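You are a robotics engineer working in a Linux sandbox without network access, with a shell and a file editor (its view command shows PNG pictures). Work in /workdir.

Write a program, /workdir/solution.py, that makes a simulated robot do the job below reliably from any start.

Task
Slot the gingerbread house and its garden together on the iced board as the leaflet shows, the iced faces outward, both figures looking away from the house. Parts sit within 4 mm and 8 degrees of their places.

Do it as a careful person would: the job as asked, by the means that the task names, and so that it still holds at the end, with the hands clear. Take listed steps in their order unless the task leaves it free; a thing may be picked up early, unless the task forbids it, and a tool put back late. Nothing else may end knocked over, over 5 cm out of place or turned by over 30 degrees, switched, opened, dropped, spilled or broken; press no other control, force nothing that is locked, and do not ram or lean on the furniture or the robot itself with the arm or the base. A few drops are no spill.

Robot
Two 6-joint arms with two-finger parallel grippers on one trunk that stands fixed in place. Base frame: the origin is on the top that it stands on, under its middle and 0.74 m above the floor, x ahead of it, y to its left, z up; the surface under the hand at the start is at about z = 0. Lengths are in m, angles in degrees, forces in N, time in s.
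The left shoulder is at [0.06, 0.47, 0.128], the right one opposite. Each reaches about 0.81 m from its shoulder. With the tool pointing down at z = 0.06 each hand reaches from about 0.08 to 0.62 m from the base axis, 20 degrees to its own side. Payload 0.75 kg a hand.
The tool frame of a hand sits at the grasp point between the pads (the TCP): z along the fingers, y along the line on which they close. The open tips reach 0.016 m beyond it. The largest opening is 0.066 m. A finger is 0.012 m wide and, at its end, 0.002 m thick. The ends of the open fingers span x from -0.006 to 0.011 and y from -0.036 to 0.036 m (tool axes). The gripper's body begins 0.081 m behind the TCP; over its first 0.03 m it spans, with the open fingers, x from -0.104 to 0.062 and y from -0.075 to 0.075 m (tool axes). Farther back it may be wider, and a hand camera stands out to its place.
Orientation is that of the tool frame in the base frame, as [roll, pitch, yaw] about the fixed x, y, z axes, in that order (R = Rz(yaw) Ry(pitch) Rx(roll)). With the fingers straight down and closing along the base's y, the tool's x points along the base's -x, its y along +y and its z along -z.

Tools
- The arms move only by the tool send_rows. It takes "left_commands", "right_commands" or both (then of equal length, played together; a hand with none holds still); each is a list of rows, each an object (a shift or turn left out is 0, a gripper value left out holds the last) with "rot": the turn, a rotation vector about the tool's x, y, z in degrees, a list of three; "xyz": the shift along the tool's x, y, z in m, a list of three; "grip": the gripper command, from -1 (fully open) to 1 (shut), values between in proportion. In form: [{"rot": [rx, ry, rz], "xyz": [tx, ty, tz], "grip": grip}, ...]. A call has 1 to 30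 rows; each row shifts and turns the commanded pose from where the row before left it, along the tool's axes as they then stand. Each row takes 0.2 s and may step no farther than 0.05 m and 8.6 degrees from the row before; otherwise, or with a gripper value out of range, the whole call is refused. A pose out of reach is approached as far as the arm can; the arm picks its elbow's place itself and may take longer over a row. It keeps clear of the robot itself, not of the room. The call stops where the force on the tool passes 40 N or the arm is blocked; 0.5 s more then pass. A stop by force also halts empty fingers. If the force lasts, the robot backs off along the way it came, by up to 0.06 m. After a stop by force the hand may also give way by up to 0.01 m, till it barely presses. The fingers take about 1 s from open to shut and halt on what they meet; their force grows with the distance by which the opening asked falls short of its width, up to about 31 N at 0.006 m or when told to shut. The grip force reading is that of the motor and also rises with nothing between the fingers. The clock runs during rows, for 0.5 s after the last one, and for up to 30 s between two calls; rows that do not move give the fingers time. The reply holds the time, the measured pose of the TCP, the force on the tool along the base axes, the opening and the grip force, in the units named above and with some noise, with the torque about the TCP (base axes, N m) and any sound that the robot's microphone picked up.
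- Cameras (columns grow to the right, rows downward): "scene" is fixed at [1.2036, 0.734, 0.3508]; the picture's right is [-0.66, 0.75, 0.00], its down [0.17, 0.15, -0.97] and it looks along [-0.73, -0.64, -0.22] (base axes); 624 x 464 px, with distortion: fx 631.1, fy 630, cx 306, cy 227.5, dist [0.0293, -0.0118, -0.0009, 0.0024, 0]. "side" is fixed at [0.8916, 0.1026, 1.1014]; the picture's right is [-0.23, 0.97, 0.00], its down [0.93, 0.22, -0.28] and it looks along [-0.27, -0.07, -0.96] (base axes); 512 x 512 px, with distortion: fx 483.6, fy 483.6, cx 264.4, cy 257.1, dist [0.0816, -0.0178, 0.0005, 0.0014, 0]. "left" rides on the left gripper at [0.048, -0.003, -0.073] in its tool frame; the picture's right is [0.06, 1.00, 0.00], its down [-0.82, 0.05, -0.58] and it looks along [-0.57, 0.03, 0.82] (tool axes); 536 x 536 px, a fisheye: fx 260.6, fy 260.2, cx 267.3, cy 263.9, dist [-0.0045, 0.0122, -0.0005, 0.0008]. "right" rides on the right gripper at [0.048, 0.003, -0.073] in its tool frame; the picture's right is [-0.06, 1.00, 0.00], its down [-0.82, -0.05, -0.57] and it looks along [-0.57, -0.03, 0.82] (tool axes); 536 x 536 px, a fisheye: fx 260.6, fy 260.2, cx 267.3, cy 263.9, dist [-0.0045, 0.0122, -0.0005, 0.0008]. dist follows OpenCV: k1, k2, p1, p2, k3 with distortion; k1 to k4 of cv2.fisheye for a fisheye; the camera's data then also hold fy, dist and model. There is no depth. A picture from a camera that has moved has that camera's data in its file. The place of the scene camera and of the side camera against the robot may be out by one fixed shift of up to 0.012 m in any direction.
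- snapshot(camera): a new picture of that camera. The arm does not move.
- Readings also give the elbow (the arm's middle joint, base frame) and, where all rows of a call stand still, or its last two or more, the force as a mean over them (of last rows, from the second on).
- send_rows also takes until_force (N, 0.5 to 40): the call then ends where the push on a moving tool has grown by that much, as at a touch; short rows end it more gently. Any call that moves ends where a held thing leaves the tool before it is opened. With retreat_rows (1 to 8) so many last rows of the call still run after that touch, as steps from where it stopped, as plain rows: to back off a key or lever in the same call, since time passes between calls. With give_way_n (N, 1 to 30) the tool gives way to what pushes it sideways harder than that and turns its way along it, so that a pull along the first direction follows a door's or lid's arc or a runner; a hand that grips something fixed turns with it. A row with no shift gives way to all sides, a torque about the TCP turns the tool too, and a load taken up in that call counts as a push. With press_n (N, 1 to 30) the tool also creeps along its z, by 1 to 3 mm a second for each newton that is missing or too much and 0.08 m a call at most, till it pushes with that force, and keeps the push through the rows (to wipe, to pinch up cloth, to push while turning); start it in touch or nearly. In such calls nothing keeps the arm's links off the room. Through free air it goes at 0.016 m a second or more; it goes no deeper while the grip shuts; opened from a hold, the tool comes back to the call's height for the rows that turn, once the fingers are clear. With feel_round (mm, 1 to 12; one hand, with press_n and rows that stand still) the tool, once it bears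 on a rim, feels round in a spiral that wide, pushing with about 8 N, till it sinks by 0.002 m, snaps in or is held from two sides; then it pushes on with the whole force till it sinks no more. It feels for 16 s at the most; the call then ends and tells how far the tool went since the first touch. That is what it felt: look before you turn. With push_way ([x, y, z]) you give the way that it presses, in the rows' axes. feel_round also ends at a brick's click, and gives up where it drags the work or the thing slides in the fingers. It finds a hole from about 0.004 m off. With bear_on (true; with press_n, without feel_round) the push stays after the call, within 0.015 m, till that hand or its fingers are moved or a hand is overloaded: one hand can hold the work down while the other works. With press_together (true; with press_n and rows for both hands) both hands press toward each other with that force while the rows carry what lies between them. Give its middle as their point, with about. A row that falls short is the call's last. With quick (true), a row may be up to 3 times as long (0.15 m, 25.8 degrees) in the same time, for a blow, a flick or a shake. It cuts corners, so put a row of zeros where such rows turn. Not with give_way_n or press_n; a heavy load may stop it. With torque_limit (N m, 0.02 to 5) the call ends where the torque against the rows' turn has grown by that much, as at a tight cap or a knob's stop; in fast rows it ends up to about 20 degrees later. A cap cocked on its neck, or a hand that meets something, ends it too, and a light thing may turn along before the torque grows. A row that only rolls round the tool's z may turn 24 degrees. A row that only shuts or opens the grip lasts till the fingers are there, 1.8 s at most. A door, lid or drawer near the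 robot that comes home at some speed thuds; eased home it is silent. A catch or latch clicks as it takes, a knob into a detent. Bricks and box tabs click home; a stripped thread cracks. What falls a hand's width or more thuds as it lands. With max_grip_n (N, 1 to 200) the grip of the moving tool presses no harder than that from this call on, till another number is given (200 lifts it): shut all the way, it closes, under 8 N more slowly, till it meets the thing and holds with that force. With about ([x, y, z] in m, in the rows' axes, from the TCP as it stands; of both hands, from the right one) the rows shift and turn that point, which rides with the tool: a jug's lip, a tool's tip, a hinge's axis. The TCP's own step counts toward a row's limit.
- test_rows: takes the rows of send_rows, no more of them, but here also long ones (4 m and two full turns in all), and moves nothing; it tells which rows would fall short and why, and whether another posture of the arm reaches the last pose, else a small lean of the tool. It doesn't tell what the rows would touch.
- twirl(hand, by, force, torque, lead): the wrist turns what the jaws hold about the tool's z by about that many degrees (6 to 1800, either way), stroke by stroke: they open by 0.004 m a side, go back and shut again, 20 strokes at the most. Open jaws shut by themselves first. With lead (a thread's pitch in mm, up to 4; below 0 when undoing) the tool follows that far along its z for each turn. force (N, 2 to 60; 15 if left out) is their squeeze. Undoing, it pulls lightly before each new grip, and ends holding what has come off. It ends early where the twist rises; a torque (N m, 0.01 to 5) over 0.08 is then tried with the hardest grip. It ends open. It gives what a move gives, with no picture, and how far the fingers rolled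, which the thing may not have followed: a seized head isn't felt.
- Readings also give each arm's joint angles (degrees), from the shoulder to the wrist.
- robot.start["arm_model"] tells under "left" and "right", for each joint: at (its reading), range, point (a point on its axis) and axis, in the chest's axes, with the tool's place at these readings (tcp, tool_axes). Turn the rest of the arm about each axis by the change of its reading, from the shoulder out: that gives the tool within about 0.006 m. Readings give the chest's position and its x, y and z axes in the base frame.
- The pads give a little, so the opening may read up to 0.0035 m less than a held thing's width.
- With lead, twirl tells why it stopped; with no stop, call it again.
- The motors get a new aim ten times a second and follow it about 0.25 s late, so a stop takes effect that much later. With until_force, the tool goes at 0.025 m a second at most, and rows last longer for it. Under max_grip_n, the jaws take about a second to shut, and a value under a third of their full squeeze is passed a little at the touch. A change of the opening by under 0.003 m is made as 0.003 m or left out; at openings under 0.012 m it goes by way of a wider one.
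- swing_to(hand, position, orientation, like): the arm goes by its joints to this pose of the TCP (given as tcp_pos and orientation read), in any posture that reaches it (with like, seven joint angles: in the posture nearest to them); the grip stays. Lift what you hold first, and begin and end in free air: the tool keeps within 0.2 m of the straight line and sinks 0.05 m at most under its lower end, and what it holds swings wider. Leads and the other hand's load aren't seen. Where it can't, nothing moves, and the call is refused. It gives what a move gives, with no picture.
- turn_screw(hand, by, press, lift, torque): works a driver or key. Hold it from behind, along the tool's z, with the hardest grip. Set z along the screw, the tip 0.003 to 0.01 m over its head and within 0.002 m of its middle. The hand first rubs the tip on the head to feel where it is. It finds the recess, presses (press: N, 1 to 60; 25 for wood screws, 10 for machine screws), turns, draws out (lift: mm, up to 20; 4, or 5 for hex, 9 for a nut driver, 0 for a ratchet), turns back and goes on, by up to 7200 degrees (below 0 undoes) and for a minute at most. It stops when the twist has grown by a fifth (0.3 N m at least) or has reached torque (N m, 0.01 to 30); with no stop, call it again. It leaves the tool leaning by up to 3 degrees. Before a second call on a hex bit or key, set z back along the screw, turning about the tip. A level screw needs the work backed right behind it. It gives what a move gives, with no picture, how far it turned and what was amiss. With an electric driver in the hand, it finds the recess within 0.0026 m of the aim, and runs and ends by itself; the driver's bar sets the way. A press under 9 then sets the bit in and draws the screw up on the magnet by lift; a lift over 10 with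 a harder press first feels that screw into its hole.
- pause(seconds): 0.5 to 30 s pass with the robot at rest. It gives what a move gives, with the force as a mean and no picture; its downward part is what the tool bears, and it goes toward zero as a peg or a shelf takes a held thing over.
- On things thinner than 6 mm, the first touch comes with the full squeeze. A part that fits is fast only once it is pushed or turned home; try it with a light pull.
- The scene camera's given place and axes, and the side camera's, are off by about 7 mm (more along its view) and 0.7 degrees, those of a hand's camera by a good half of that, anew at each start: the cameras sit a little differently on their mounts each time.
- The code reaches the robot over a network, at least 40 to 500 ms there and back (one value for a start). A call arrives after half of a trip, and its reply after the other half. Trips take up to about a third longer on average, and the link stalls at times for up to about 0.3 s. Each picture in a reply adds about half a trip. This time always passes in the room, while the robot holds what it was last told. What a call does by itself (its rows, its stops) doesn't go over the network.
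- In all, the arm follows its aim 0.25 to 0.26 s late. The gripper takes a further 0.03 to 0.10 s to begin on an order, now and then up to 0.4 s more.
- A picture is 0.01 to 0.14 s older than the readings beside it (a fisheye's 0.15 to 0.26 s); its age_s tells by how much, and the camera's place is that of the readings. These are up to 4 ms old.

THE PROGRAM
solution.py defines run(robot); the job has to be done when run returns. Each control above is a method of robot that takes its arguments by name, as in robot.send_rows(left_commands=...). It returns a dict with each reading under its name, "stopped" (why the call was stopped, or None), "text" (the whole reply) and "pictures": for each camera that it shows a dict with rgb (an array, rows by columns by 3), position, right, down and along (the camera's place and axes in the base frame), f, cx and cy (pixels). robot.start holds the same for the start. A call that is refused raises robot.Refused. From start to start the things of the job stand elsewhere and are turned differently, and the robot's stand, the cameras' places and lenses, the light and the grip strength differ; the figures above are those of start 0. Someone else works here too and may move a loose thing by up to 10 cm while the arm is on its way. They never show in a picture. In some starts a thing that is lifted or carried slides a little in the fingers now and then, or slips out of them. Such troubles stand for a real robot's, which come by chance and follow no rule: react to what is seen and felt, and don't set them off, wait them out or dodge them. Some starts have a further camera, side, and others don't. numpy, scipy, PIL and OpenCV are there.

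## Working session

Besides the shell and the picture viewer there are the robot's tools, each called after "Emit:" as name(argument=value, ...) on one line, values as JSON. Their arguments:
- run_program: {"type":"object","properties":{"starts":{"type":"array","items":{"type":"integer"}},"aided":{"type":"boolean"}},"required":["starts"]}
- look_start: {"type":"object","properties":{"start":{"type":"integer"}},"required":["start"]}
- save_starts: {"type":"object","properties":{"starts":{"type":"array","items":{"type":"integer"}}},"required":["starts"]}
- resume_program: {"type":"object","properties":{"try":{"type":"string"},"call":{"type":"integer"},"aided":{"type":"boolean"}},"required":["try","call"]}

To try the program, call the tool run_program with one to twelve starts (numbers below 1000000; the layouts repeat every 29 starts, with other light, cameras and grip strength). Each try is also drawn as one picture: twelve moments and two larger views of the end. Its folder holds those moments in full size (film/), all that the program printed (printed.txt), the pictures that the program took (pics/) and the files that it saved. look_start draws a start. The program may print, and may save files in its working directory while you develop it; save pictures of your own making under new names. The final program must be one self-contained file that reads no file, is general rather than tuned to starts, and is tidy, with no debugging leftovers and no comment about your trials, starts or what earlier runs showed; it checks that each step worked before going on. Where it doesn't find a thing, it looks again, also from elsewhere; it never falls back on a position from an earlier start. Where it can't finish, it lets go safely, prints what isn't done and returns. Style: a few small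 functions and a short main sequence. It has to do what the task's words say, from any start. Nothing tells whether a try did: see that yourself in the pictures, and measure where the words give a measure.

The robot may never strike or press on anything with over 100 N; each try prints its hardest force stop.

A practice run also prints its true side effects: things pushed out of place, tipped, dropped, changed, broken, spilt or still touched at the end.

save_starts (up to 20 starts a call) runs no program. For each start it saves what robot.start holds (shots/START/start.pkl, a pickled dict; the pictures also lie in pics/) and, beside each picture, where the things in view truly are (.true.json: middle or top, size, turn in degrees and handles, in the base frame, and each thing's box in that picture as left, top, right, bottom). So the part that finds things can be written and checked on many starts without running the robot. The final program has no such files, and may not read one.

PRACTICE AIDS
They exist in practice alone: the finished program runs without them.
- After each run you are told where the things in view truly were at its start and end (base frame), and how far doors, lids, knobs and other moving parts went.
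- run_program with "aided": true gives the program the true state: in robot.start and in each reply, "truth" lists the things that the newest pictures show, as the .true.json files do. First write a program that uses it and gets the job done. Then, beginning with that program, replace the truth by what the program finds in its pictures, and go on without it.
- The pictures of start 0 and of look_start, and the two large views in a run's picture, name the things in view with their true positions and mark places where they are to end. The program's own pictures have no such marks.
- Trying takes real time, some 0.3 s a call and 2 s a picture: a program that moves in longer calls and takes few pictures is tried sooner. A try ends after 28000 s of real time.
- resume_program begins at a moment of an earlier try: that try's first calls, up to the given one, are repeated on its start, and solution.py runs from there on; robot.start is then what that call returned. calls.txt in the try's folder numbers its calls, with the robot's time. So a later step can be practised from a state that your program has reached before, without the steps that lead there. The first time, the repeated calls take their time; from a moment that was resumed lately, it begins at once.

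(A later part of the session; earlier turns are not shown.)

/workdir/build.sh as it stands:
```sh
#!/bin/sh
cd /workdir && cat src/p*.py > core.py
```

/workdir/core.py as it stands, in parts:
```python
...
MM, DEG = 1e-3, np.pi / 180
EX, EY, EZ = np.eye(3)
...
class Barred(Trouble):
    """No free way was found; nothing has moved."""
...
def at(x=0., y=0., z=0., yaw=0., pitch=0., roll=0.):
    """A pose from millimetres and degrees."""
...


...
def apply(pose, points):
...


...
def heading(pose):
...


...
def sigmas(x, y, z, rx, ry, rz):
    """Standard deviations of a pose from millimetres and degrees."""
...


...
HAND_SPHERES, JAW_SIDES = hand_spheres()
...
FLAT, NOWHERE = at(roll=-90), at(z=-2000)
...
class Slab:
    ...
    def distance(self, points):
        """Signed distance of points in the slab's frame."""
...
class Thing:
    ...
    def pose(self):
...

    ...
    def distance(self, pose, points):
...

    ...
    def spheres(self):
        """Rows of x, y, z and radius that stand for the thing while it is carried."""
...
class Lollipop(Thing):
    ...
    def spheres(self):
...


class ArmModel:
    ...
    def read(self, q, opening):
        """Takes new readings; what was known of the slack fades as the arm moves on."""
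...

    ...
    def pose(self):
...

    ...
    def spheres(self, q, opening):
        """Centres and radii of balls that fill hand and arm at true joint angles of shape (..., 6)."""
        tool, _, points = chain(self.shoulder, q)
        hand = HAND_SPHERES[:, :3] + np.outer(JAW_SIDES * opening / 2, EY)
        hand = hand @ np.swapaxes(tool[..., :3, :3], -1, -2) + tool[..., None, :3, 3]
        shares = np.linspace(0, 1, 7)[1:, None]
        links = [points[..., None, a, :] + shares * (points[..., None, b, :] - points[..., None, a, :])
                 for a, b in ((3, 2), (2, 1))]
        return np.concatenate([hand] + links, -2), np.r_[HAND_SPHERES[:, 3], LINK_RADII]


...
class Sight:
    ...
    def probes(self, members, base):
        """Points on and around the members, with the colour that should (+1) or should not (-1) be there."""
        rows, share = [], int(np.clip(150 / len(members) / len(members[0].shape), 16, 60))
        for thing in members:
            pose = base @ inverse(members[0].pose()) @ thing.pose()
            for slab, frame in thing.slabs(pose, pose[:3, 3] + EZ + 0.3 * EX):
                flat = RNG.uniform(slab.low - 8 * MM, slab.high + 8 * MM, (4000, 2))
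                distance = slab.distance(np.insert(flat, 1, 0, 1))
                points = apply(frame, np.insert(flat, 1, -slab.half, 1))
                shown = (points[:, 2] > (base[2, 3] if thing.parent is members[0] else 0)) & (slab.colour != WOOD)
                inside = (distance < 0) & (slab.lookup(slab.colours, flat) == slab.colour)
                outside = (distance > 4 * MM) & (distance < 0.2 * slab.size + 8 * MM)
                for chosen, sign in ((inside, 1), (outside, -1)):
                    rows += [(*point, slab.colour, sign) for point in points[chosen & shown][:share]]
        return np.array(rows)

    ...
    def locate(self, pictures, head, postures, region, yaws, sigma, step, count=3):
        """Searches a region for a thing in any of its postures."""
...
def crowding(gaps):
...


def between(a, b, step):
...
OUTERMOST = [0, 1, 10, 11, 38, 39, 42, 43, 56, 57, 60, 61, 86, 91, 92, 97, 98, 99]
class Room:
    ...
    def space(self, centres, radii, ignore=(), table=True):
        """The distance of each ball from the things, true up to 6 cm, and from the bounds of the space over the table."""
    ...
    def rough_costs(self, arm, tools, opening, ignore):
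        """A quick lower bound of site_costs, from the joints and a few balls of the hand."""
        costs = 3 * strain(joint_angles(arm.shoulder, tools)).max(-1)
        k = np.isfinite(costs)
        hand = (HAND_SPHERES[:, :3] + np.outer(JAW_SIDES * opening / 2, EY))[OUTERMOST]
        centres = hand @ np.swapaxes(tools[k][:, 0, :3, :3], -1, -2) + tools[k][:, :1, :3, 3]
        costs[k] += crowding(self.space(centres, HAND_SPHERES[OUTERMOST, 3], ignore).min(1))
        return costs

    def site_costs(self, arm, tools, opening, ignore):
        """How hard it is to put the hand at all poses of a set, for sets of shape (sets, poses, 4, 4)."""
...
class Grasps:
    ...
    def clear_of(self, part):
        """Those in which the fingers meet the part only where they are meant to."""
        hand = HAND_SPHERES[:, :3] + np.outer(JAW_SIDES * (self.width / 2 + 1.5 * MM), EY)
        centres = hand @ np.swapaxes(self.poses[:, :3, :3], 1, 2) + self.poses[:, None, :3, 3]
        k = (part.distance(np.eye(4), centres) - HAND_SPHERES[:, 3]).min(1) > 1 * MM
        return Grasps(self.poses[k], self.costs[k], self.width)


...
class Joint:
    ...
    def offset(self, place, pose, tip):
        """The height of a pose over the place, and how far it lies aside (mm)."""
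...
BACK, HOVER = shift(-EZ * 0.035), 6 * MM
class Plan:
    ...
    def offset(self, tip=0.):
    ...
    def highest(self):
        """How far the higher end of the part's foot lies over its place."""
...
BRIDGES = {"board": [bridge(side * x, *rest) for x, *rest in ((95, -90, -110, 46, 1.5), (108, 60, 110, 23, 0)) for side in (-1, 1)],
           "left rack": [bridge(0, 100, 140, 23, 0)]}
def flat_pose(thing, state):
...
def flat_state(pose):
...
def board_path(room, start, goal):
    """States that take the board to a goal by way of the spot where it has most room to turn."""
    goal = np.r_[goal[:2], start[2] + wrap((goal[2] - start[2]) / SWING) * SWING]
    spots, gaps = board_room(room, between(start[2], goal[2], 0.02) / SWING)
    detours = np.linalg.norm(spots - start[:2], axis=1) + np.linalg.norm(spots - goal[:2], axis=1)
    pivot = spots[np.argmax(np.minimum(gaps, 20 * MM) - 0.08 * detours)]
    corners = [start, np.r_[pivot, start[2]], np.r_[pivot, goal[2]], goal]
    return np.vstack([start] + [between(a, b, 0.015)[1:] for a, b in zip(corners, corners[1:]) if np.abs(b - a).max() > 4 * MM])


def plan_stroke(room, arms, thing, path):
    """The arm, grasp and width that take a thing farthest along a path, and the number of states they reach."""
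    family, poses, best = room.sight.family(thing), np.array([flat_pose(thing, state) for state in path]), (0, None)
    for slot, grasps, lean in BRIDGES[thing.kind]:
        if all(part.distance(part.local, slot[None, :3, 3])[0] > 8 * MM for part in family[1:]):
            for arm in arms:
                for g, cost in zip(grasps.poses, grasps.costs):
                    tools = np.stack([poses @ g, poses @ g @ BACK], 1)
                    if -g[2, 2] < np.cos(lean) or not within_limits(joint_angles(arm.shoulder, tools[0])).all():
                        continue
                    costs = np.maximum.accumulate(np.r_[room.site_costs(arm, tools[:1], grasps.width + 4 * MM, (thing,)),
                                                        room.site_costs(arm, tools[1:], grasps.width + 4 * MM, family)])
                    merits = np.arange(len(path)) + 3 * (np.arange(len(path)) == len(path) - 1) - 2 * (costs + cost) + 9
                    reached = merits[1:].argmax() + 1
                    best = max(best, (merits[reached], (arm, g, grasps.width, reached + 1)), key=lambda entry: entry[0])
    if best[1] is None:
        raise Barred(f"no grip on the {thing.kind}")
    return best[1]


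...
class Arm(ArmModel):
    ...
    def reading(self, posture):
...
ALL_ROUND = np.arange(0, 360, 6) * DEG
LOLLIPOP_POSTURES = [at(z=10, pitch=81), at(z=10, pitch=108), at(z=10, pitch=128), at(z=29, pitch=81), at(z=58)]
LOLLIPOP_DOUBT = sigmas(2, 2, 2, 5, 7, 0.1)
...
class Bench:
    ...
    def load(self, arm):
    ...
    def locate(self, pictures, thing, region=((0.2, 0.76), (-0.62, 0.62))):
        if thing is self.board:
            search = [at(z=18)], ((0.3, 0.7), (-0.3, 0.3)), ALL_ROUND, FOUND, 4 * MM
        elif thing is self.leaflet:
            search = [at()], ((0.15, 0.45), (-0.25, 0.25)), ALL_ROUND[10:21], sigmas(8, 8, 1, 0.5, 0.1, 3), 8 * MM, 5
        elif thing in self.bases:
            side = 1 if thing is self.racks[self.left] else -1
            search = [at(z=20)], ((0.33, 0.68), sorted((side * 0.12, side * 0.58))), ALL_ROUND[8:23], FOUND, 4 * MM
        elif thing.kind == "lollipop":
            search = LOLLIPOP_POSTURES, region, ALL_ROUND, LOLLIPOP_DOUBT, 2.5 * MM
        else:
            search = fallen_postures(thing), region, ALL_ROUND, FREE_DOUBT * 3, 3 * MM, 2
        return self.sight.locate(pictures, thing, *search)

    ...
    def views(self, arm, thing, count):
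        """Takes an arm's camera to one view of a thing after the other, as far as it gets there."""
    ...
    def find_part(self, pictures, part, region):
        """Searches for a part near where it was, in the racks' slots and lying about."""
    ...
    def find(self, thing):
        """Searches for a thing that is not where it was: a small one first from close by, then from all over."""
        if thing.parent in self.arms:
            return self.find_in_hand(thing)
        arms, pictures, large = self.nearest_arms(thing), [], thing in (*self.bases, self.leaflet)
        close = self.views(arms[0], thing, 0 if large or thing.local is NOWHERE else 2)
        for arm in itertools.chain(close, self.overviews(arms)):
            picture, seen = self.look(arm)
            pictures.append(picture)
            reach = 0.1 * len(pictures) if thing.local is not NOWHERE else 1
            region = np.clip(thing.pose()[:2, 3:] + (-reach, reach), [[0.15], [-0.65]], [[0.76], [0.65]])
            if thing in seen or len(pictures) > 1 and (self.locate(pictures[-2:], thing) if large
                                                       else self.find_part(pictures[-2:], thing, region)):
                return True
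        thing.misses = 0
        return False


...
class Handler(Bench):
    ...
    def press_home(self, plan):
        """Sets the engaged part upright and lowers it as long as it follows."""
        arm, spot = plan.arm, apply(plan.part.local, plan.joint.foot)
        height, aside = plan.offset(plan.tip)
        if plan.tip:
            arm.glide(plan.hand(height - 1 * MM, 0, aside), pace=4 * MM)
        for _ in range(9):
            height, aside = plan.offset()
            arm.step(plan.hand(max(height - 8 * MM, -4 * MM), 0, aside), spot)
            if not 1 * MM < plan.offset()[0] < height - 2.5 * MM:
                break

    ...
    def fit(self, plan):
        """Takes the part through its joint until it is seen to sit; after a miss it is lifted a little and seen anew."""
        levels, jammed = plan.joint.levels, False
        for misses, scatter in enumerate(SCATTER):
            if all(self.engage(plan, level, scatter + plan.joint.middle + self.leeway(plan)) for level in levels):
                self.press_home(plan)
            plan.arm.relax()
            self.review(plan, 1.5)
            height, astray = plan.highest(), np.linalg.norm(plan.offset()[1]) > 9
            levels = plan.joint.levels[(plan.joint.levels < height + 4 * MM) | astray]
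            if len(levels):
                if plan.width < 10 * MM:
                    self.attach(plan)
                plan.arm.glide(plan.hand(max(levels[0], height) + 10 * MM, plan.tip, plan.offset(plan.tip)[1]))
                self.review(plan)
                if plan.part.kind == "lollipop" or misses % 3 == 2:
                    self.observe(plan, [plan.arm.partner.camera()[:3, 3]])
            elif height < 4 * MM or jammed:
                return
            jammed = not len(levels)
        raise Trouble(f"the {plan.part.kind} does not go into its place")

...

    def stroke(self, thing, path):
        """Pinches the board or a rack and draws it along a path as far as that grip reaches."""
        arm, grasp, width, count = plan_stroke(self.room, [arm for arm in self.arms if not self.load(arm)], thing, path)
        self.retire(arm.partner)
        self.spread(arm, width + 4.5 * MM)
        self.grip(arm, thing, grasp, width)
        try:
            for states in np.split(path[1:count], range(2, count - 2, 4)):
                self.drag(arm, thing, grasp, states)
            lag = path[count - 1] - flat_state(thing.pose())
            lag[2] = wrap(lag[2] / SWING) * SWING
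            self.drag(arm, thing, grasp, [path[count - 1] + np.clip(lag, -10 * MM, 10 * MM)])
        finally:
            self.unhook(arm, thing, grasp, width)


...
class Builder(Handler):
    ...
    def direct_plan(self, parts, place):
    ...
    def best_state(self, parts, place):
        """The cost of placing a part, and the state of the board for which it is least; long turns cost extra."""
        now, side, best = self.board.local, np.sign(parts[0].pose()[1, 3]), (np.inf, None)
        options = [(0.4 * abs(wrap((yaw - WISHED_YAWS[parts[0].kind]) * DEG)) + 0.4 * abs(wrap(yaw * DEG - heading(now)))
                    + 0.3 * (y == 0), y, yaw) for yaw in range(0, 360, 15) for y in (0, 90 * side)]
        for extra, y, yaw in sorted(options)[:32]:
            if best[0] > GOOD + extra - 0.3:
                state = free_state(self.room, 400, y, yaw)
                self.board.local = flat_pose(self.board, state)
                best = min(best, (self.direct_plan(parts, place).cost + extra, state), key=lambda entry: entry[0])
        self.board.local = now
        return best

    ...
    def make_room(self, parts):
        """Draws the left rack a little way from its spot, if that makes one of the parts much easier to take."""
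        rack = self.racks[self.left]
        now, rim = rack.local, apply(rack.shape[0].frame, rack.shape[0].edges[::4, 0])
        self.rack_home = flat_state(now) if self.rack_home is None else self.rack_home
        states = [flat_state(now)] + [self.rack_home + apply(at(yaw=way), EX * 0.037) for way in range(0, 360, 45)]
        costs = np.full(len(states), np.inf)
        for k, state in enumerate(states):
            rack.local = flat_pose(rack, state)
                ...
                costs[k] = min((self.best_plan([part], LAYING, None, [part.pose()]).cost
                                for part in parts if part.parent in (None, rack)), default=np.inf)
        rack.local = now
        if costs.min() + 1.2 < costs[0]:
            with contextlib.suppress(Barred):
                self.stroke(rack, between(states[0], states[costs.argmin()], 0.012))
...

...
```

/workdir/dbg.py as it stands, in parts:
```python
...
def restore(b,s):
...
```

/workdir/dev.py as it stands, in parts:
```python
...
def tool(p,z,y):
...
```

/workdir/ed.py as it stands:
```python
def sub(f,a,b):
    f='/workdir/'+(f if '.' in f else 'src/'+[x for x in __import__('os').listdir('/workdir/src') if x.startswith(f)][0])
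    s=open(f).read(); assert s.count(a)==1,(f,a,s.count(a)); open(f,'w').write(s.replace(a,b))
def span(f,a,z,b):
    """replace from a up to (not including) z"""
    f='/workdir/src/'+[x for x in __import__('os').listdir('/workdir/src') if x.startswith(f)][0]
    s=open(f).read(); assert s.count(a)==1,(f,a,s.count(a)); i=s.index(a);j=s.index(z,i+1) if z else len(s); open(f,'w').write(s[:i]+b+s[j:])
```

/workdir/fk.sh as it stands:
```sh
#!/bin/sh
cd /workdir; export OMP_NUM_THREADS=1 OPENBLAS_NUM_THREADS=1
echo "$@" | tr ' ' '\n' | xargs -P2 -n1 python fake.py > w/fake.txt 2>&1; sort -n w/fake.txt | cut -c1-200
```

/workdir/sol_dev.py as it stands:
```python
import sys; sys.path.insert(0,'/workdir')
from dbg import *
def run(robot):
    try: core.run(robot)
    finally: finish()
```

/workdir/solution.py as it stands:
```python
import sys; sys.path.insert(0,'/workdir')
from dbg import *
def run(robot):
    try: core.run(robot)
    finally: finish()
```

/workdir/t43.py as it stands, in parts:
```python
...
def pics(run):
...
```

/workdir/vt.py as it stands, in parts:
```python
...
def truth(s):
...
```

```bash
cd /workdir && head -24 runs/035_start68/log.txt | cut -c1-260; python - <<'EOF'
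import pickle,numpy as np
for n in (14,15,16,17,18):
    s,name,raw=pickle.load(open(f'/workdir/runs/035_start68/look{n:03d}.pkl','rb'))
    print(n,name,[(k,None if l is None else np.round(l[:3,3]*1e3).tolist()) for k,p,l in s['things'] if p is None])
EOF
```

```text
   look 1 l
   look 2 l lrack:85/372 chimne:97/183
   look 3 l board:96/254 lrack:94/70
   look 4 l board:100/223 lrack:72/316
   look 5 l board:100/87 lrack:86/373 chimne:91/164
   look 6 l board:76/122 lrack:84/433
   look 7 l board:98/165 lrack:91/382 chimne:88/165
   look 8 r board:96/133
   look 9 r board:94/242 lrack:91/366 rrack:90/351 chimne:94/159
   look 10 r board:97/255 lrack:92/379 rrack:94/354 chimne:78/160
   look 11 r board:96/200 lrack:70/27 rrack:92/344
   look 12 r board:98/81 rrack:93/379
   look 13 r board:88/96 lrack:83/96 rrack:91/273
   look 14 r board:98/89 rrack:92/384
   look 15 l board:98/89 lrack:94/410 chimne:86/169 lollip:96/108 lollip:96/122
   look 16 l board:98/211 lrack:88/436 rrack:88/386 chimne:96/184
   look 17 l board:94/250 lrack:96/30 rrack:87/399
FIND leaflet True [310.3  37.9  -0. ] y [-0.98, 0.18, -0.0] z [-0.0, -0.0, 1.0] on None
SURVEY [('board', [545.0, 24.0, 18.0], 72), ('leaflet', [310.0, 38.0, -0.0], 80), ('left rack', [536.0, 361.0, 20.0], 82), ('right rack', [467.0, -277.0, 20.0], 87), ('lollipop', [390.0, 435.0, 10.0], -24), ('lollipop', [438.0, 505.0, 9.0], 24)]
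STROKE board (545,24,72) to [495.  20. 120.] n 13 call 80
      at (545,24,72)
      at (545,24,72)
   look 18 l !board:32/173 !leafle:40/64 rrack:88/324
      at (545,24,72)
14 right [('board', [545.0, 23.0, 18.0]), ('leaflet', None), ('left rack', [536.0, 361.0, 20.0]), ('right rack', [468.0, -277.0, 20.0]), ('lollipop', None), ('lollipop', None)]
15 left [('board', [545.0, 24.0, 18.0]), ('leaflet', None), ('left rack', [536.0, 361.0, 20.0]), ('right rack', [468.0, -277.0, 20.0]), ('lollipop', [390.0, 435.0, 10.0]), ('lollipop', [438.0, 505.0, 9.0])]
16 left [('board', [545.0, 24.0, 18.0]), ('leaflet', None), ('left rack', [536.0, 361.0, 20.0]), ('right rack', [468.0, -277.0, 20.0]), ('lollipop', [390.0, 435.0, 10.0]), ('lollipop', [438.0, 505.0, 9.0])]
17 left [('board', [546.0, 24.0, 18.0]), ('leaflet', None), ('left rack', [536.0, 361.0, 20.0]), ('right rack', [468.0, -277.0, 20.0]), ('lollipop', [390.0, 435.0, 10.0]), ('lollipop', [438.0, 505.0, 9.0])]
18 left [('board', [545.0, 24.0, 18.0]), ('leaflet', [310.0, 38.0, -0.0]), ('left rack', [536.0, 361.0, 20.0]), ('right rack', [467.0, -277.0, 20.0]), ('lollipop', [390.0, 435.0, 10.0]), ('lollipop', [438.0, 505.0, 9.0])]
```

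```bash
cd /workdir && cat > t46.py <<'EOF'
from t43 import *
cnt,sx=int(sys.argv[1]),float(sys.argv[2])
run='/workdir/runs/035_start68';out=[]
for seed in range(25):
    b,P=pics(run);s,name,raw=pickle.load(open(run+'/look014.pkl','rb'));restore(b,s)
    for a in b.arms: a.read(a.reading(a.rest),0.066)
    core.RNG.bit_generator.state=np.random.default_rng(seed+100).bit_generator.state
    ch=b.sight.choose
    def choose(pictures,head,parent,c,sigma):
        if seed<3: print([(round(T[0,3]*1e3),round(T[1,3]*1e3),round(heading(T)/DEG)) for T in c])
        return ch(pictures,head,parent,c,sigma)
    b.sight.choose=choose
    ok=b.sight.locate(P,b.leaflet,[at()],((0.15,0.45),(-0.25,0.25)),ALL_ROUND[10:21],sigmas(sx,8,1,0.5,0.1,3),8*MM,cnt)
    T=b.leaflet.pose();out.append('%.0f,%.0f'%(T[0,3]*1e3,T[1,3]*1e3) if ok else 'FAIL')
print(cnt,sx,' '.join(out))
EOF
export OMP_NUM_THREADS=1 OPENBLAS_NUM_THREADS=1; python t46.py 5 8 > w/a.txt & python t46.py 12 20 > w/b.txt; wait; cat w/a.txt w/b.txt; diff <(cat w/src_035/p4*.py) src/p4*.py | head -30; diff <(cat w/src_035/p7*.py) src/p7*.py | head -40
```

```text
[(326, 110, 78), (342, 118, 78), (318, 126, 84), (254, 46, 78), (342, 94, 72)]
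[(326, 118, 78), (310, 134, 72), (326, 134, 78), (342, 118, 78), (254, 126, 102)]
[(342, 118, 78), (318, 126, 84), (334, 134, 84), (286, 134, 66), (326, 190, 84)]
5 8.0 325,118 325,118 325,118 325,118 325,118 325,118 325,118 325,118 325,118 FAIL 325,118 325,118 325,118 325,118 325,118 325,118 325,118 325,118 325,118 325,118 FAIL 325,118 FAIL 325,118 325,118
[(326, 110, 78), (342, 118, 78), (318, 126, 84), (254, 46, 78), (342, 94, 72), (262, 118, 102), (262, 86, 96), (278, 118, 108), (278, 86, 96), (334, 134, 78), (270, 62, 84), (294, 126, 72)]
[(326, 118, 78), (310, 134, 72), (326, 134, 78), (342, 118, 78), (254, 126, 102), (270, 134, 96), (278, 126, 66), (286, 142, 72), (230, 134, 108), (294, 110, 66), (334, 158, 84), (310, 150, 72)]
[(342, 118, 78), (318, 126, 84), (334, 134, 84), (286, 134, 66), (326, 190, 84), (214, 126, 114), (334, 150, 84), (310, 142, 72), (294, 54, 72), (206, 150, 120), (350, 94, 72), (246, 134, 102)]
12 20.0 325,118 325,118 325,118 325,118 325,118 325,118 325,118 325,118 325,118 325,118 325,118 325,118 325,118 325,118 325,118 325,118 325,118 325,118 325,118 325,118 325,118 325,118 FAIL 325,118 325,118
173,174c173,174
<     def watch(self, arm, thing, pose=None, others=None, near=None, avoid=()):
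<         """Brings an arm's camera to where it sees a thing well, as it stands or as it will stand at a pose."""
---
>     def watch(self, arm, thing, others=None, near=None, avoid=()):
>         """Brings an arm's camera to where it sees a thing well, away from earlier viewpoints and the other arm's postures."""
176d175
<         poses[thing] = thing.pose() if pose is None else pose
180c179,181
<         facing = poses[thing][:3, 2 if thing in self.bases else 1] * (0.3 if thing.kind == "lollipop" else 1)
---
>         facing = poses[thing][:3, 2 if thing in self.bases else 1]
>         if thing.kind == "lollipop":
>             facing = 2 * unit(np.cross(poses[thing][:3, 2], avoid[-1] - points[0])) if avoid else 0.3 * facing
```

```bash
cd /workdir && python - <<'EOF'
from ed import *
sub('p4','''        rows, share = [], int(np.clip(150 / len(members) / len(members[0].shape), 16, 60))
''','''        rows, share = [], 300 if members[0].kind == "leaflet" else int(np.clip(150 / len(members) / len(members[0].shape), 16, 60))
''')
EOF
./build.sh; export OMP_NUM_THREADS=1 OPENBLAS_NUM_THREADS=1; python t46.py 5 8 > w/a.txt & python t46.py 8 15 > w/b.txt; wait; cat w/a.txt w/b.txt
```

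```text
[(334, 118, 78), (310, 126, 84), (342, 94, 72), (326, 70, 72), (262, 118, 102)]
[(334, 118, 78), (302, 126, 72), (318, 134, 84), (222, 118, 114), (334, 134, 78)]
[(334, 118, 78), (310, 126, 84), (246, 134, 102), (326, 134, 78), (342, 134, 84)]
5 8.0 325,118 325,118 325,118 325,118 325,118 325,118 325,118 325,118 325,118 325,118 325,118 325,118 325,118 325,118 325,118 325,118 325,118 325,118 325,118 325,118 325,118 325,118 325,118 325,118 325,118
[(334, 118, 78), (310, 126, 84), (342, 94, 72), (326, 70, 72), (262, 118, 102), (230, 118, 108), (254, 94, 96), (254, 134, 102)]
[(334, 118, 78), (302, 126, 72), (318, 134, 84), (222, 118, 114), (334, 134, 78), (238, 110, 108), (246, 126, 102), (350, 118, 78)]
[(334, 118, 78), (310, 126, 84), (246, 134, 102), (326, 134, 78), (342, 134, 84), (262, 134, 96), (350, 110, 78), (214, 126, 114)]
8 15.0 325,118 325,118 325,118 325,118 325,118 325,118 325,118 325,118 325,118 325,118 325,118 325,118 325,118 325,118 325,118 325,118 325,118 325,118 325,118 325,118 325,118 325,118 325,118 325,118 325,118
```

```bash
cd /workdir && python - <<'EOF'
from vt import *
for t in truth(10): print(t['name'],np.round(np.array(t['centre'])*1e3),t.get('yaw'))
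import pickle
for n in (15,50,100,150,200,215,216,217,220,250):
    try: s,name,raw=pickle.load(open(f'/workdir/runs/035_start68/look{n:03d}.pkl','rb'))
    except: continue
    print(n,name,[(k[:7],None if l is None else np.round(l[:3,3]*1e3).tolist()) for k,p,l in s['things'][:4] if p is None],np.round(s['arms'][0][0][:6]/DEG,1),np.round(s['arms'][1][0][:6]/DEG,1))
EOF
grep -n "FIND" runs/035_start68/log.txt
```

```text
iced house board [547.  22.   9.] 72.0
chocolate door [ 583. -215.   35.] 87.0
door gable [ 411. -315.   58.] 87.0
window gable [ 357. -312.   58.] 87.0
gingerbread man [637. 275.  40.] 82.0
sugar snowman [647. 344.  38.] 82.0
gingerbread wall [ 466. -318.   43.] 87.0
lower tree half [ 473. -204.   42.] 87.0
upper tree half [ 418. -200.   47.] 87.0
gingerbread fence [570. 305.  31.] 82.0
gingerbread wall [ 521. -322.   43.] 87.0
lower tree half [ 528. -207.   42.] 87.0
upper tree half [ 363. -197.   47.] 87.0
gingerbread fence [584. 404.  31.] 82.0
gingerbread roof [498. 330.  50.] 82.0
red lollipop [422. 496.   7.] -66.0
15 left [('board', [545.0, 24.0, 18.0]), ('leaflet', None), ('left ra', [536.0, 361.0, 20.0]), ('right r', [468.0, -277.0, 20.0])] [-0.2  0.1 -0.8  0.8  0.5  0.6] [ 0.6 -0.2 -0.3 -1.  -0.5 -1.4]
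50 right [('board', [449.0, -9.0, 18.0]), ('leaflet', [310.0, 27.0, 4.0]), ('left ra', [535.0, 362.0, 19.0]), ('right r', [468.0, -277.0, 20.0])] [-0.2  0.  -0.7  0.8  0.3  0.5] [ 0.6 -0.2  0.2 -1.  -0.7 -1.4]
100 right [('board', [478.0, 85.0, 18.0]), ('leaflet', [326.0, 196.0, 0.0]), ('left ra', [536.0, 361.0, 19.0]), ('right r', [468.0, -277.0, 20.0])] [-0.1  0.1 -0.2  0.7  0.3  0.5] [ 0.6 -0.2  0.4 -1.  -0.7 -1.5]
150 right [('board', [482.0, 3.0, 18.0]), ('leaflet', [326.0, 201.0, 4.0]), ('left ra', [533.0, 401.0, 20.0]), ('right r', [468.0, -278.0, 20.0])] [-0.1  0.1  0.3  0.7  0.3  0.3] [ 0.6 -0.2  0.4 -1.  -0.7 -1.5]
200 left [('board', [486.0, 18.0, 18.0]), ('leaflet', [326.0, 202.0, 4.0]), ('left ra', [533.0, 402.0, 19.0]), ('right r', [467.0, -277.0, 20.0])] [-0.  -0.1  0.3  0.7  0.3  0.3] [ 0.6 -0.1  0.5 -1.  -0.7 -1.5]
215 left [('board', [486.0, 18.0, 18.0]), ('leaflet', [295.0, 121.0, 2.0]), ('left ra', [534.0, 401.0, 19.0]), ('right r', [467.0, -277.0, 20.0])] [-0.  -0.1  0.4  0.7  0.3  0.3] [ 0.6 -0.1  0.5 -1.  -0.7 -1.5]
216 left [('board', [486.0, 19.0, 18.0]), ('leaflet', [295.0, 121.0, 2.0]), ('left ra', [534.0, 401.0, 19.0]), ('right r', [467.0, -277.0, 20.0])] [-0.  -0.1  0.4  0.7  0.3  0.3] [ 0.6 -0.1  0.5 -1.  -0.7 -1.5]
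217 left [('board', [486.0, 19.0, 18.0]), ('leaflet', [296.0, 121.0, 3.0]), ('left ra', [534.0, 401.0, 19.0]), ('right r', [467.0, -277.0, 20.0])] [-0.  -0.1  0.3  0.7  0.3  0.3] [ 0.6 -0.1  0.5 -1.  -0.7 -1.5]
220 left [('board', [486.0, 19.0, 18.0]), ('leaflet', [296.0, 121.0, 3.0]), ('left ra', [534.0, 401.0, 19.0]), ('right r', [467.0, -277.0, 20.0])] [-0.  -0.1  0.3  0.7  0.3  0.3] [ 0.6 -0.1  0.5 -1.  -0.7 -1.5]
250 left [('board', [452.0, 31.0, 17.0]), ('leaflet', [294.0, 120.0, 4.0]), ('left ra', [534.0, 402.0, 19.0]), ('right r', [467.0, -277.0, 20.0])] [-0.  -0.1  0.3  0.6  0.3  0.3] [ 0.6 -0.1  0.5 -1.  -0.7 -1.5]
18:FIND leaflet True [310.3  37.9  -0. ] y [-0.98, 0.18, -0.0] z [-0.0, -0.0, 1.0] on None
40:FIND board True [480.9  47.5  18.1] y [-0.95, 0.32, 0.0] z [0.0, -0.0, 1.0] on None
298:FIND leaflet True [325.4 196.3   0.4] y [-0.99, 0.13, -0.0] z [-0.0, 0.0, 1.0] on None
724:FIND leaflet True [295.  121.2   0.3] y [-0.98, 0.2, 0.0] z [0.0, 0.0, 1.0] on None
761:FIND lollipop True [420.8 548.6   9.5] y [-0.65, 0.76, 0.0] z [0.76, 0.64, 0.15] on None
806:FIND lollipop True [382.8 436.6   6.7] y [0.95, -0.16, 0.26] z [0.14, -0.51, -0.85] on None
844:FIND lollipop True [383.8 412.4   8.8] y [-0.29, -0.96, -0.0] z [-0.95, 0.29, 0.12] on None
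893:FIND lollipop True [333.4 367.2   9. ] y [-0.47, -0.88, 0.01] z [-0.87, 0.46, 0.15] on None
```

```bash
cd /workdir && cat src/p1*.py | sed -n 1,190p
```

```text
"""Builds the gingerbread house and its garden on the iced board, in the leaflet's order.

The hand cameras match edge models of the kit to their pictures. One Kalman filter holds the pose of
every thing and the errors of both arms, so each picture also calibrates the arm that took it. Every
pick and every fit is planned free of collisions, felt home with a light touch and checked by eye.
"""
import contextlib
import functools
import itertools

import cv2
import numpy as np
from scipy.spatial.distance import cdist
from scipy.spatial.transform import Rotation

MM, DEG = 1e-3, np.pi / 180
EX, EY, EZ = np.eye(3)
RNG = np.random.default_rng(0)


class Trouble(Exception):
    """A step did not work out; the caller looks again and retries."""


class Barred(Trouble):
    """No free way was found; nothing has moved."""


class Missing(Trouble):
    def __init__(self, thing):
        super().__init__(f"the {thing.kind} is not seen where it should be")
        self.thing = thing


# ---------------------------------------------------------------- poses

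def unit(v):
    return v / (np.linalg.norm(v, axis=-1, keepdims=True) + 1e-12)


def shift(v):
    pose = np.eye(4)
    pose[:3, 3] = v
    return pose


def turn(vector, about=(0, 0, 0)):
    pose = np.eye(4)
    pose[:3, :3] = cv2.Rodrigues(np.asarray(vector, float))[0]
    pose[:3, 3] = about - pose[:3, :3] @ about
    return pose


def at(x=0., y=0., z=0., yaw=0., pitch=0., roll=0.):
    """A pose from millimetres and degrees."""
    return shift(np.array([x, y, z]) * MM) @ turn(EZ * yaw * DEG) @ turn(EY * pitch * DEG) @ turn(EX * roll * DEG)


def aimed(origin, z, y):
    """The frame with this z axis whose y axis lies nearest to the given one."""
    pose, z = shift(origin), unit(z)
    y = unit(y - z * (y @ z))
    pose[:3, :3] = np.c_[np.cross(y, z), y, z]
    return pose


def inverse(pose):
    result = np.eye(4)
    result[:3, :3] = pose[:3, :3].T
    result[:3, 3] = -pose[:3, 3] @ pose[:3, :3]
    return result


def apply(pose, points):
    return points @ pose[:3, :3].T + pose[:3, 3]


def from_twist(twist):
    return shift(twist[:3]) @ turn(twist[3:])


def to_twist(pose):
    return np.r_[pose[:3, 3], Rotation.from_matrix(pose[:3, :3]).as_rotvec()]


def adjoint(pose):
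    result = np.zeros((6, 6))
    result[:3, :3] = result[3:, 3:] = pose[:3, :3]
    result[:3, 3:] = np.cross(pose[:3, 3], pose[:3, :3].T).T
    return result


def gap(a, b):
    """Distance and angle between two poses."""
    twist = to_twist(inverse(a) @ b)
    return np.linalg.norm(twist[:3]), np.linalg.norm(twist[3:])


def blend(a, b, share):
    return a @ from_twist(to_twist(inverse(a) @ b) * share)


def heading(pose):
    return np.arctan2(pose[1, 0], pose[0, 0])


def wrap(angle):
    return (angle + np.pi) % (2 * np.pi) - np.pi


def sigmas(x, y, z, rx, ry, rz):
    """Standard deviations of a pose from millimetres and degrees."""
    return np.array([x * MM, y * MM, z * MM, rx * DEG, ry * DEG, rz * DEG])


# ---------------------------------------------------------------- kinematics

UPPER_ARM, FOREARM, HAND = np.array([0.05955, 0, 0.3]), 0.3, 0.1998
JOINT_AXES = (2, 1, 1, 2, 1, 2)
LOW, HIGH = np.array([[-120, -70, 24, -130, 14, -165], [120, 67, 150, 130, 116, 165]]) * DEG


def chain(shoulder, q):
    """Tool poses, joint axes and points on these axes for joint angles of shape (..., 6)."""
    frame, axes, frames = np.eye(3), [], []
    for joint, axis in enumerate(JOINT_AXES):
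        i, j = (axis + 1) % 3, (axis + 2) % 3
        step = np.zeros(q.shape[:-1] + (3, 3))
        step[..., axis, axis] = 1
        step[..., i, i] = step[..., j, j] = np.cos(q[..., joint])
        step[..., j, i] = np.sin(q[..., joint])
        step[..., i, j] = -step[..., j, i]
        frame = frame @ step
        frames.append(frame)
        axes.append(frame[..., axis])
    elbow = shoulder + frames[1] @ UPPER_ARM
    wrist = elbow + FOREARM * frames[2][..., 2]
    tool = np.zeros(q.shape[:-1] + (4, 4))
    tool[..., :3, :3], tool[..., :3, 3], tool[..., 3, 3] = frame, wrist + HAND * frame[..., 2], 1
    base = shoulder + 0 * elbow
    return tool, np.stack(axes, -2), np.stack([base, base, elbow, wrist, wrist, wrist], -2)


def joint_angles(shoulder, tool):
    """Joint angles, elbow up and wrist bent down, for tool poses (..., 4, 4); NaN out of reach."""
    wrist = tool[..., :3, 3] - HAND * tool[..., :3, 2] - shoulder
    out, up = np.hypot(wrist[..., 0], wrist[..., 1]), wrist[..., 2]
    upper, crook = np.linalg.norm(UPPER_ARM), np.arctan2(UPPER_ARM[0], UPPER_ARM[2])
    cosine = (out ** 2 + up ** 2 - upper ** 2 - FOREARM ** 2) / (2 * upper * FOREARM)
    bend = np.where(np.abs(cosine) <= 1, np.arccos(np.clip(cosine, -1, 1)), np.nan)
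    q = np.zeros(out.shape + (6,))
    q[..., 0] = np.arctan2(wrist[..., 1], wrist[..., 0])
    q[..., 1] = np.arctan2(out, up) - np.arctan2(FOREARM * np.sin(bend), upper + FOREARM * cosine) - crook
    q[..., 2] = bend + crook
    rest = np.swapaxes(chain(shoulder, q)[0][..., :3, :3], -1, -2) @ tool[..., :3, :3]
    q[..., 3] = np.arctan2(rest[..., 1, 2], rest[..., 0, 2])
    q[..., 4] = np.arccos(np.clip(rest[..., 2, 2], -1, 1))
    q[..., 5] = np.arctan2(rest[..., 2, 1], -rest[..., 2, 0])
    return q


def within_limits(q):
    return ((q > LOW) & (q < HIGH)).all(-1)


def gravity_torques(tool, axes, points):
    """What the weight of the links puts on each joint, in N m."""
    masses = ((1.0, (points[1] + points[2]) / 2, 1), (0.9, (points[2] + points[3]) / 2, 2),
              (0.9, apply(tool, np.array([-0.02, 0, -0.1])), 5))
    return sum(9.81 * mass * np.sum(np.cross(EZ, centre - points) * axes, 1) * (np.arange(6) <= last)
               for mass, centre, last in masses)


def hand_spheres():
    """Rows of x, y, z and radius that fill the shut gripper, and the way each moves as it opens."""
    rows = []
    for depth in (1.3, 4, 7.5, 11.5, 16.5, 22.5, 30, 38, 47, 57, 68, 80):
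        radius = min(1 + 0.24 * depth, 15.5)
        low, high = -2 - 0.384 * min(depth, 66) + radius, 8.5 + 0.33 * min(depth, 66) - radius
        for x in np.linspace(low, high, int(np.ceil((high - low) / (1.4 * radius))) + 1):
            rows += [(x, side * radius, 16 - depth, radius, side) for side in (-1, 1)]
    rows += [(x, y, -91, 19, 0) for x in (-14, 18) for y in (-66, -40, -13, 13, 40, 66)]
    rows += [(54, 0, -86, 17, 0), (-80, 0, -116, 35, 0), (-45, 0, -116, 35, 0)]
    rows += [(0, 0, z, 43, 0) for z in (-128, -165, -200)]
    rows = np.array(rows)
    return rows[:, :4] * MM, rows[:, 4]


HAND_SPHERES, JAW_SIDES = hand_spheres()
LINK_RADII = np.array([45, 45, 45, 45, 45, 48, 30, 27, 27, 32, 45, 45]) * MM
```

```bash
cd /workdir && python - <<'EOF'
from ed import *
# hand helper
sub('p1','''LINK_RADII = np.array([45, 45, 45, 45, 45, 48, 30, 27, 27, 32, 45, 45]) * MM
''','''LINK_RADII = np.array([45, 45, 45, 45, 45, 48, 30, 27, 27, 32, 45, 45]) * MM


def hand_centres(tools, opening, chosen=slice(None)):
    """Where the hand's balls lie at tool poses of shape (..., 4, 4)."""
    hand = (HAND_SPHERES[:, :3] + np.outer(JAW_SIDES * opening / 2, EY))[chosen]
    return hand @ np.swapaxes(tools[..., :3, :3], -1, -2) + tools[..., None, :3, 3]
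''')
sub('p3','''        hand = HAND_SPHERES[:, :3] + np.outer(JAW_SIDES * opening / 2, EY)
        hand = hand @ np.swapaxes(tool[..., :3, :3], -1, -2) + tool[..., None, :3, 3]
''','')
sub('p3','np.concatenate([hand] + links, -2)','np.concatenate([hand_centres(tool, opening)] + links, -2)')
sub('p5','''        hand = (HAND_SPHERES[:, :3] + np.outer(JAW_SIDES * opening / 2, EY))[OUTERMOST]
        centres = hand @ np.swapaxes(tools[k][:, 0, :3, :3], -1, -2) + tools[k][:, :1, :3, 3]
''','''        centres = hand_centres(tools[k][:, 0], opening, OUTERMOST)
''')
sub('p5','''        hand = HAND_SPHERES[:, :3] + np.outer(JAW_SIDES * (self.width / 2 + 1.5 * MM), EY)
        centres = hand @ np.swapaxes(self.poses[:, :3, :3], 1, 2) + self.poses[:, None, :3, 3]
''','''        centres = hand_centres(self.poses, self.width + 3 * MM)
''')
# strokes
sub('p5','''    return np.vstack([start] + [between(a, b, 0.015)[1:] for a, b in zip(corners, corners[1:]) if np.abs(b - a).max() > 4 * MM])
''','''    legs = [between(a, b, 0.015)[1:] for a, b in zip(corners, corners[1:]) if np.abs(b - a).max() > 4 * MM]
    return np.vstack([start] + (legs or [goal]))
''')
span('p5','def plan_stroke(',None,'''def grips_along(room, arms, thing, path):
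    """The grips on a thing, as arm, grasp and width, each with how hard it is at every state of a path."""
    family, poses = room.sight.family(thing), np.array([flat_pose(thing, state) for state in path])
    others = [each for each in room.things if each not in family[1:]]
    for slot, grasps, lean in BRIDGES[thing.kind]:
        if all(part.distance(part.local, slot[None, :3, 3])[0] > 8 * MM for part in family[1:]):
            opening, approaches = grasps.width + 4 * MM, np.stack([grasps.poses, grasps.poses @ BACK], 1)
            gaps = room.space(hand_centres(thing.pose() @ approaches, opening), HAND_SPHERES[:, 3], others, False)
            costs = grasps.costs + crowding(gaps.min((1, 2)))
            for arm, k in itertools.product(arms, np.flatnonzero(np.isfinite(costs) & (-grasps.poses[:, 2, 2] > np.cos(lean)))):
                yield (arm, grasps.poses[k], grasps.width), costs[k] + room.site_costs(arm, poses[:, None] @ approaches[k], opening, family)


def plan_strokes(room, arms, thing, path):
    """The least cost of drawing a thing along a path, and the first stroke: its grip and the states it covers."""
    grips, costs = zip((None, np.full(len(path), np.inf)), *grips_along(room, arms, thing, path))
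    costs, onward = np.array(costs), np.zeros(len(path))
    for first in reversed(range(len(path) - 1)):
        totals = 2 + np.maximum.accumulate(costs[:, first:], 1)[:, 1:] + onward[first + 1:]
        onward[first] = totals.min()
    k, last = np.unravel_index(totals.argmin(), totals.shape)
    return onward[0], grips[k], last + 2
''')
sub('p8','''        arm, grasp, width, count = plan_stroke(self.room, [arm for arm in self.arms if not self.load(arm)], thing, path)
''','''        cost, grip, count = self.strokes(thing, path)
        if np.isinf(cost):
            raise Barred(f"no grip on the {thing.kind}")
        arm, grasp, width = grip
''')
sub('p8','''    def stroke(self, thing, path):
        """Pinches the board or a rack and draws it along a path as far as that grip reaches."""
''','''    def strokes(self, thing, path):
        return plan_strokes(self.room, [arm for arm in self.arms if not self.load(arm)], thing, path)

    def stroke(self, thing, path):
        """Pinches the board or a rack and draws it along a path as far as that grip serves."""
''')
sub('p8','''                best = min(best, (self.direct_plan(parts, place).cost + extra, state), key=lambda entry: entry[0])
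''','''                cost = self.direct_plan(parts, place).cost + extra
                if cost < best[0]:
                    cost += 0.015 * self.strokes(self.board, board_path(self.room, flat_state(now), state))[0]
                best = min(best, (cost, state), key=lambda entry: entry[0])
''')
# astray
sub('p8','''            height, astray = plan.highest(), np.linalg.norm(plan.offset()[1]) > 9
''','''            height, astray = plan.highest(), plan.part.kind == "lollipop" and np.linalg.norm(plan.offset()[1]) > 9
''')
sub('p9','range(9)','range(15)')
sub('p7','''LOLLIPOP_POSTURES = [at(z=10, pitch=81), at(z=10, pitch=108), at(z=10, pitch=128), at(z=29, pitch=81), at(z=58)]''',
'''LOLLIPOP_POSTURES = [at(z=10, pitch=pitch) for pitch in (81, 108, 128, 148, 168)] + [at(z=29, pitch=81), at(z=58)]''')
# make_room
sub('p8','''                                for part in parts if part.parent in (None, rack)), default=np.inf)
''','''                                for part in parts if part.parent in (None, rack)), default=np.inf)
                costs[k] += 1.5 * any(rack.distance(rack.local, apply(each.pose(), each.spheres()[:, :3])).min() < 0
                                      for each in self.lollipops if k and each.parent is None)
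''')
# leaflet
sub('p7','''            if thing in seen or len(pictures) > 1 and (self.locate(pictures[-2:], thing) if large
                                                       else self.find_part(pictures[-2:], thing, region)):
                return True
''','''            if thing in seen and thing is not self.leaflet or len(pictures) >= needed and (
                    self.locate(pictures[-needed:], thing) if large else self.find_part(pictures[-needed:], thing, region)):
                return True
''')
sub('p7','''        close = self.views(arms[0], thing, 0 if large or thing.local is NOWHERE else 2)
''','''        close, needed = self.views(arms[0], thing, 0 if large or thing.local is NOWHERE else 2), 5 if thing is self.leaflet else 2
''')
sub('p7','sigmas(8, 8, 1, 0.5, 0.1, 3), 8 * MM, 5','sigmas(12, 8, 1, 0.5, 0.1, 3), 8 * MM, 6')
EOF
./build.sh; grep -n "plan_stroke" *.py | grep -v core.py; (time ./fk.sh 24 10) 2>&1 | tail -8
```

```text
10 113s [90] [162] [180] [165] [150] [135] loL0.8d6b90r [180] loL2.0r [RACK] snL1.8 maL0.4P [225]
24 100s [120] [180] [165] [150] [120] [135] loL1.0d6b70r [165] loL1.2d6b55r [RACK] snL2.0 maL0.3P [210]

real	1m53.377s
user	3m28.953s
sys	0m3.109s
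```

```bash
cd /workdir; timeout 570 ./fk.sh 1 2 3 4 5 7
```

```text
(no output)
```

```bash
cd /workdir && cat w/fake.txt | cut -c1-220; pgrep -af fake.py
```

```text
2 258s [120] doR0.6P [180] [165] [150] [135] loL1.0d6b90r loL2.3d3b43rP loL1.4d3b43r [RACK] snL3.8 maL0.8P [210]
3 99s [180] [165] [135] loL1.1d3b70r [RACK] [165] loL1.1d6b70r snL2.1 maL0.2P [210]
1 382s [195] [255] [240] [120] [135] loL1.7d6b90rP loL1.0d6b43r [RACK] loL2.2d3b55rP [165] loL1.0d6b55r snL2.1 [225] maL2.1
4 112s [15] [76] [150] [150] loL1.7d3b33r [195] loL1.9d3b33r snL1.8 maL1.1P [240]
5 133s [30] [90] [137] [195] [165] [135] loL1.4d6b43r [RACK] [165] loL1.4d3b55r snL1.8 maL0.2P [225]
```

```bash
cd /workdir && pkill -f fake.py; cp sol_dev.py solution.py; rm -rf w/src_036; cp -r src w/src_036; df -h /workdir | tail -1
```

```text
/dev/vda        252G   13G   69G  16% /
```

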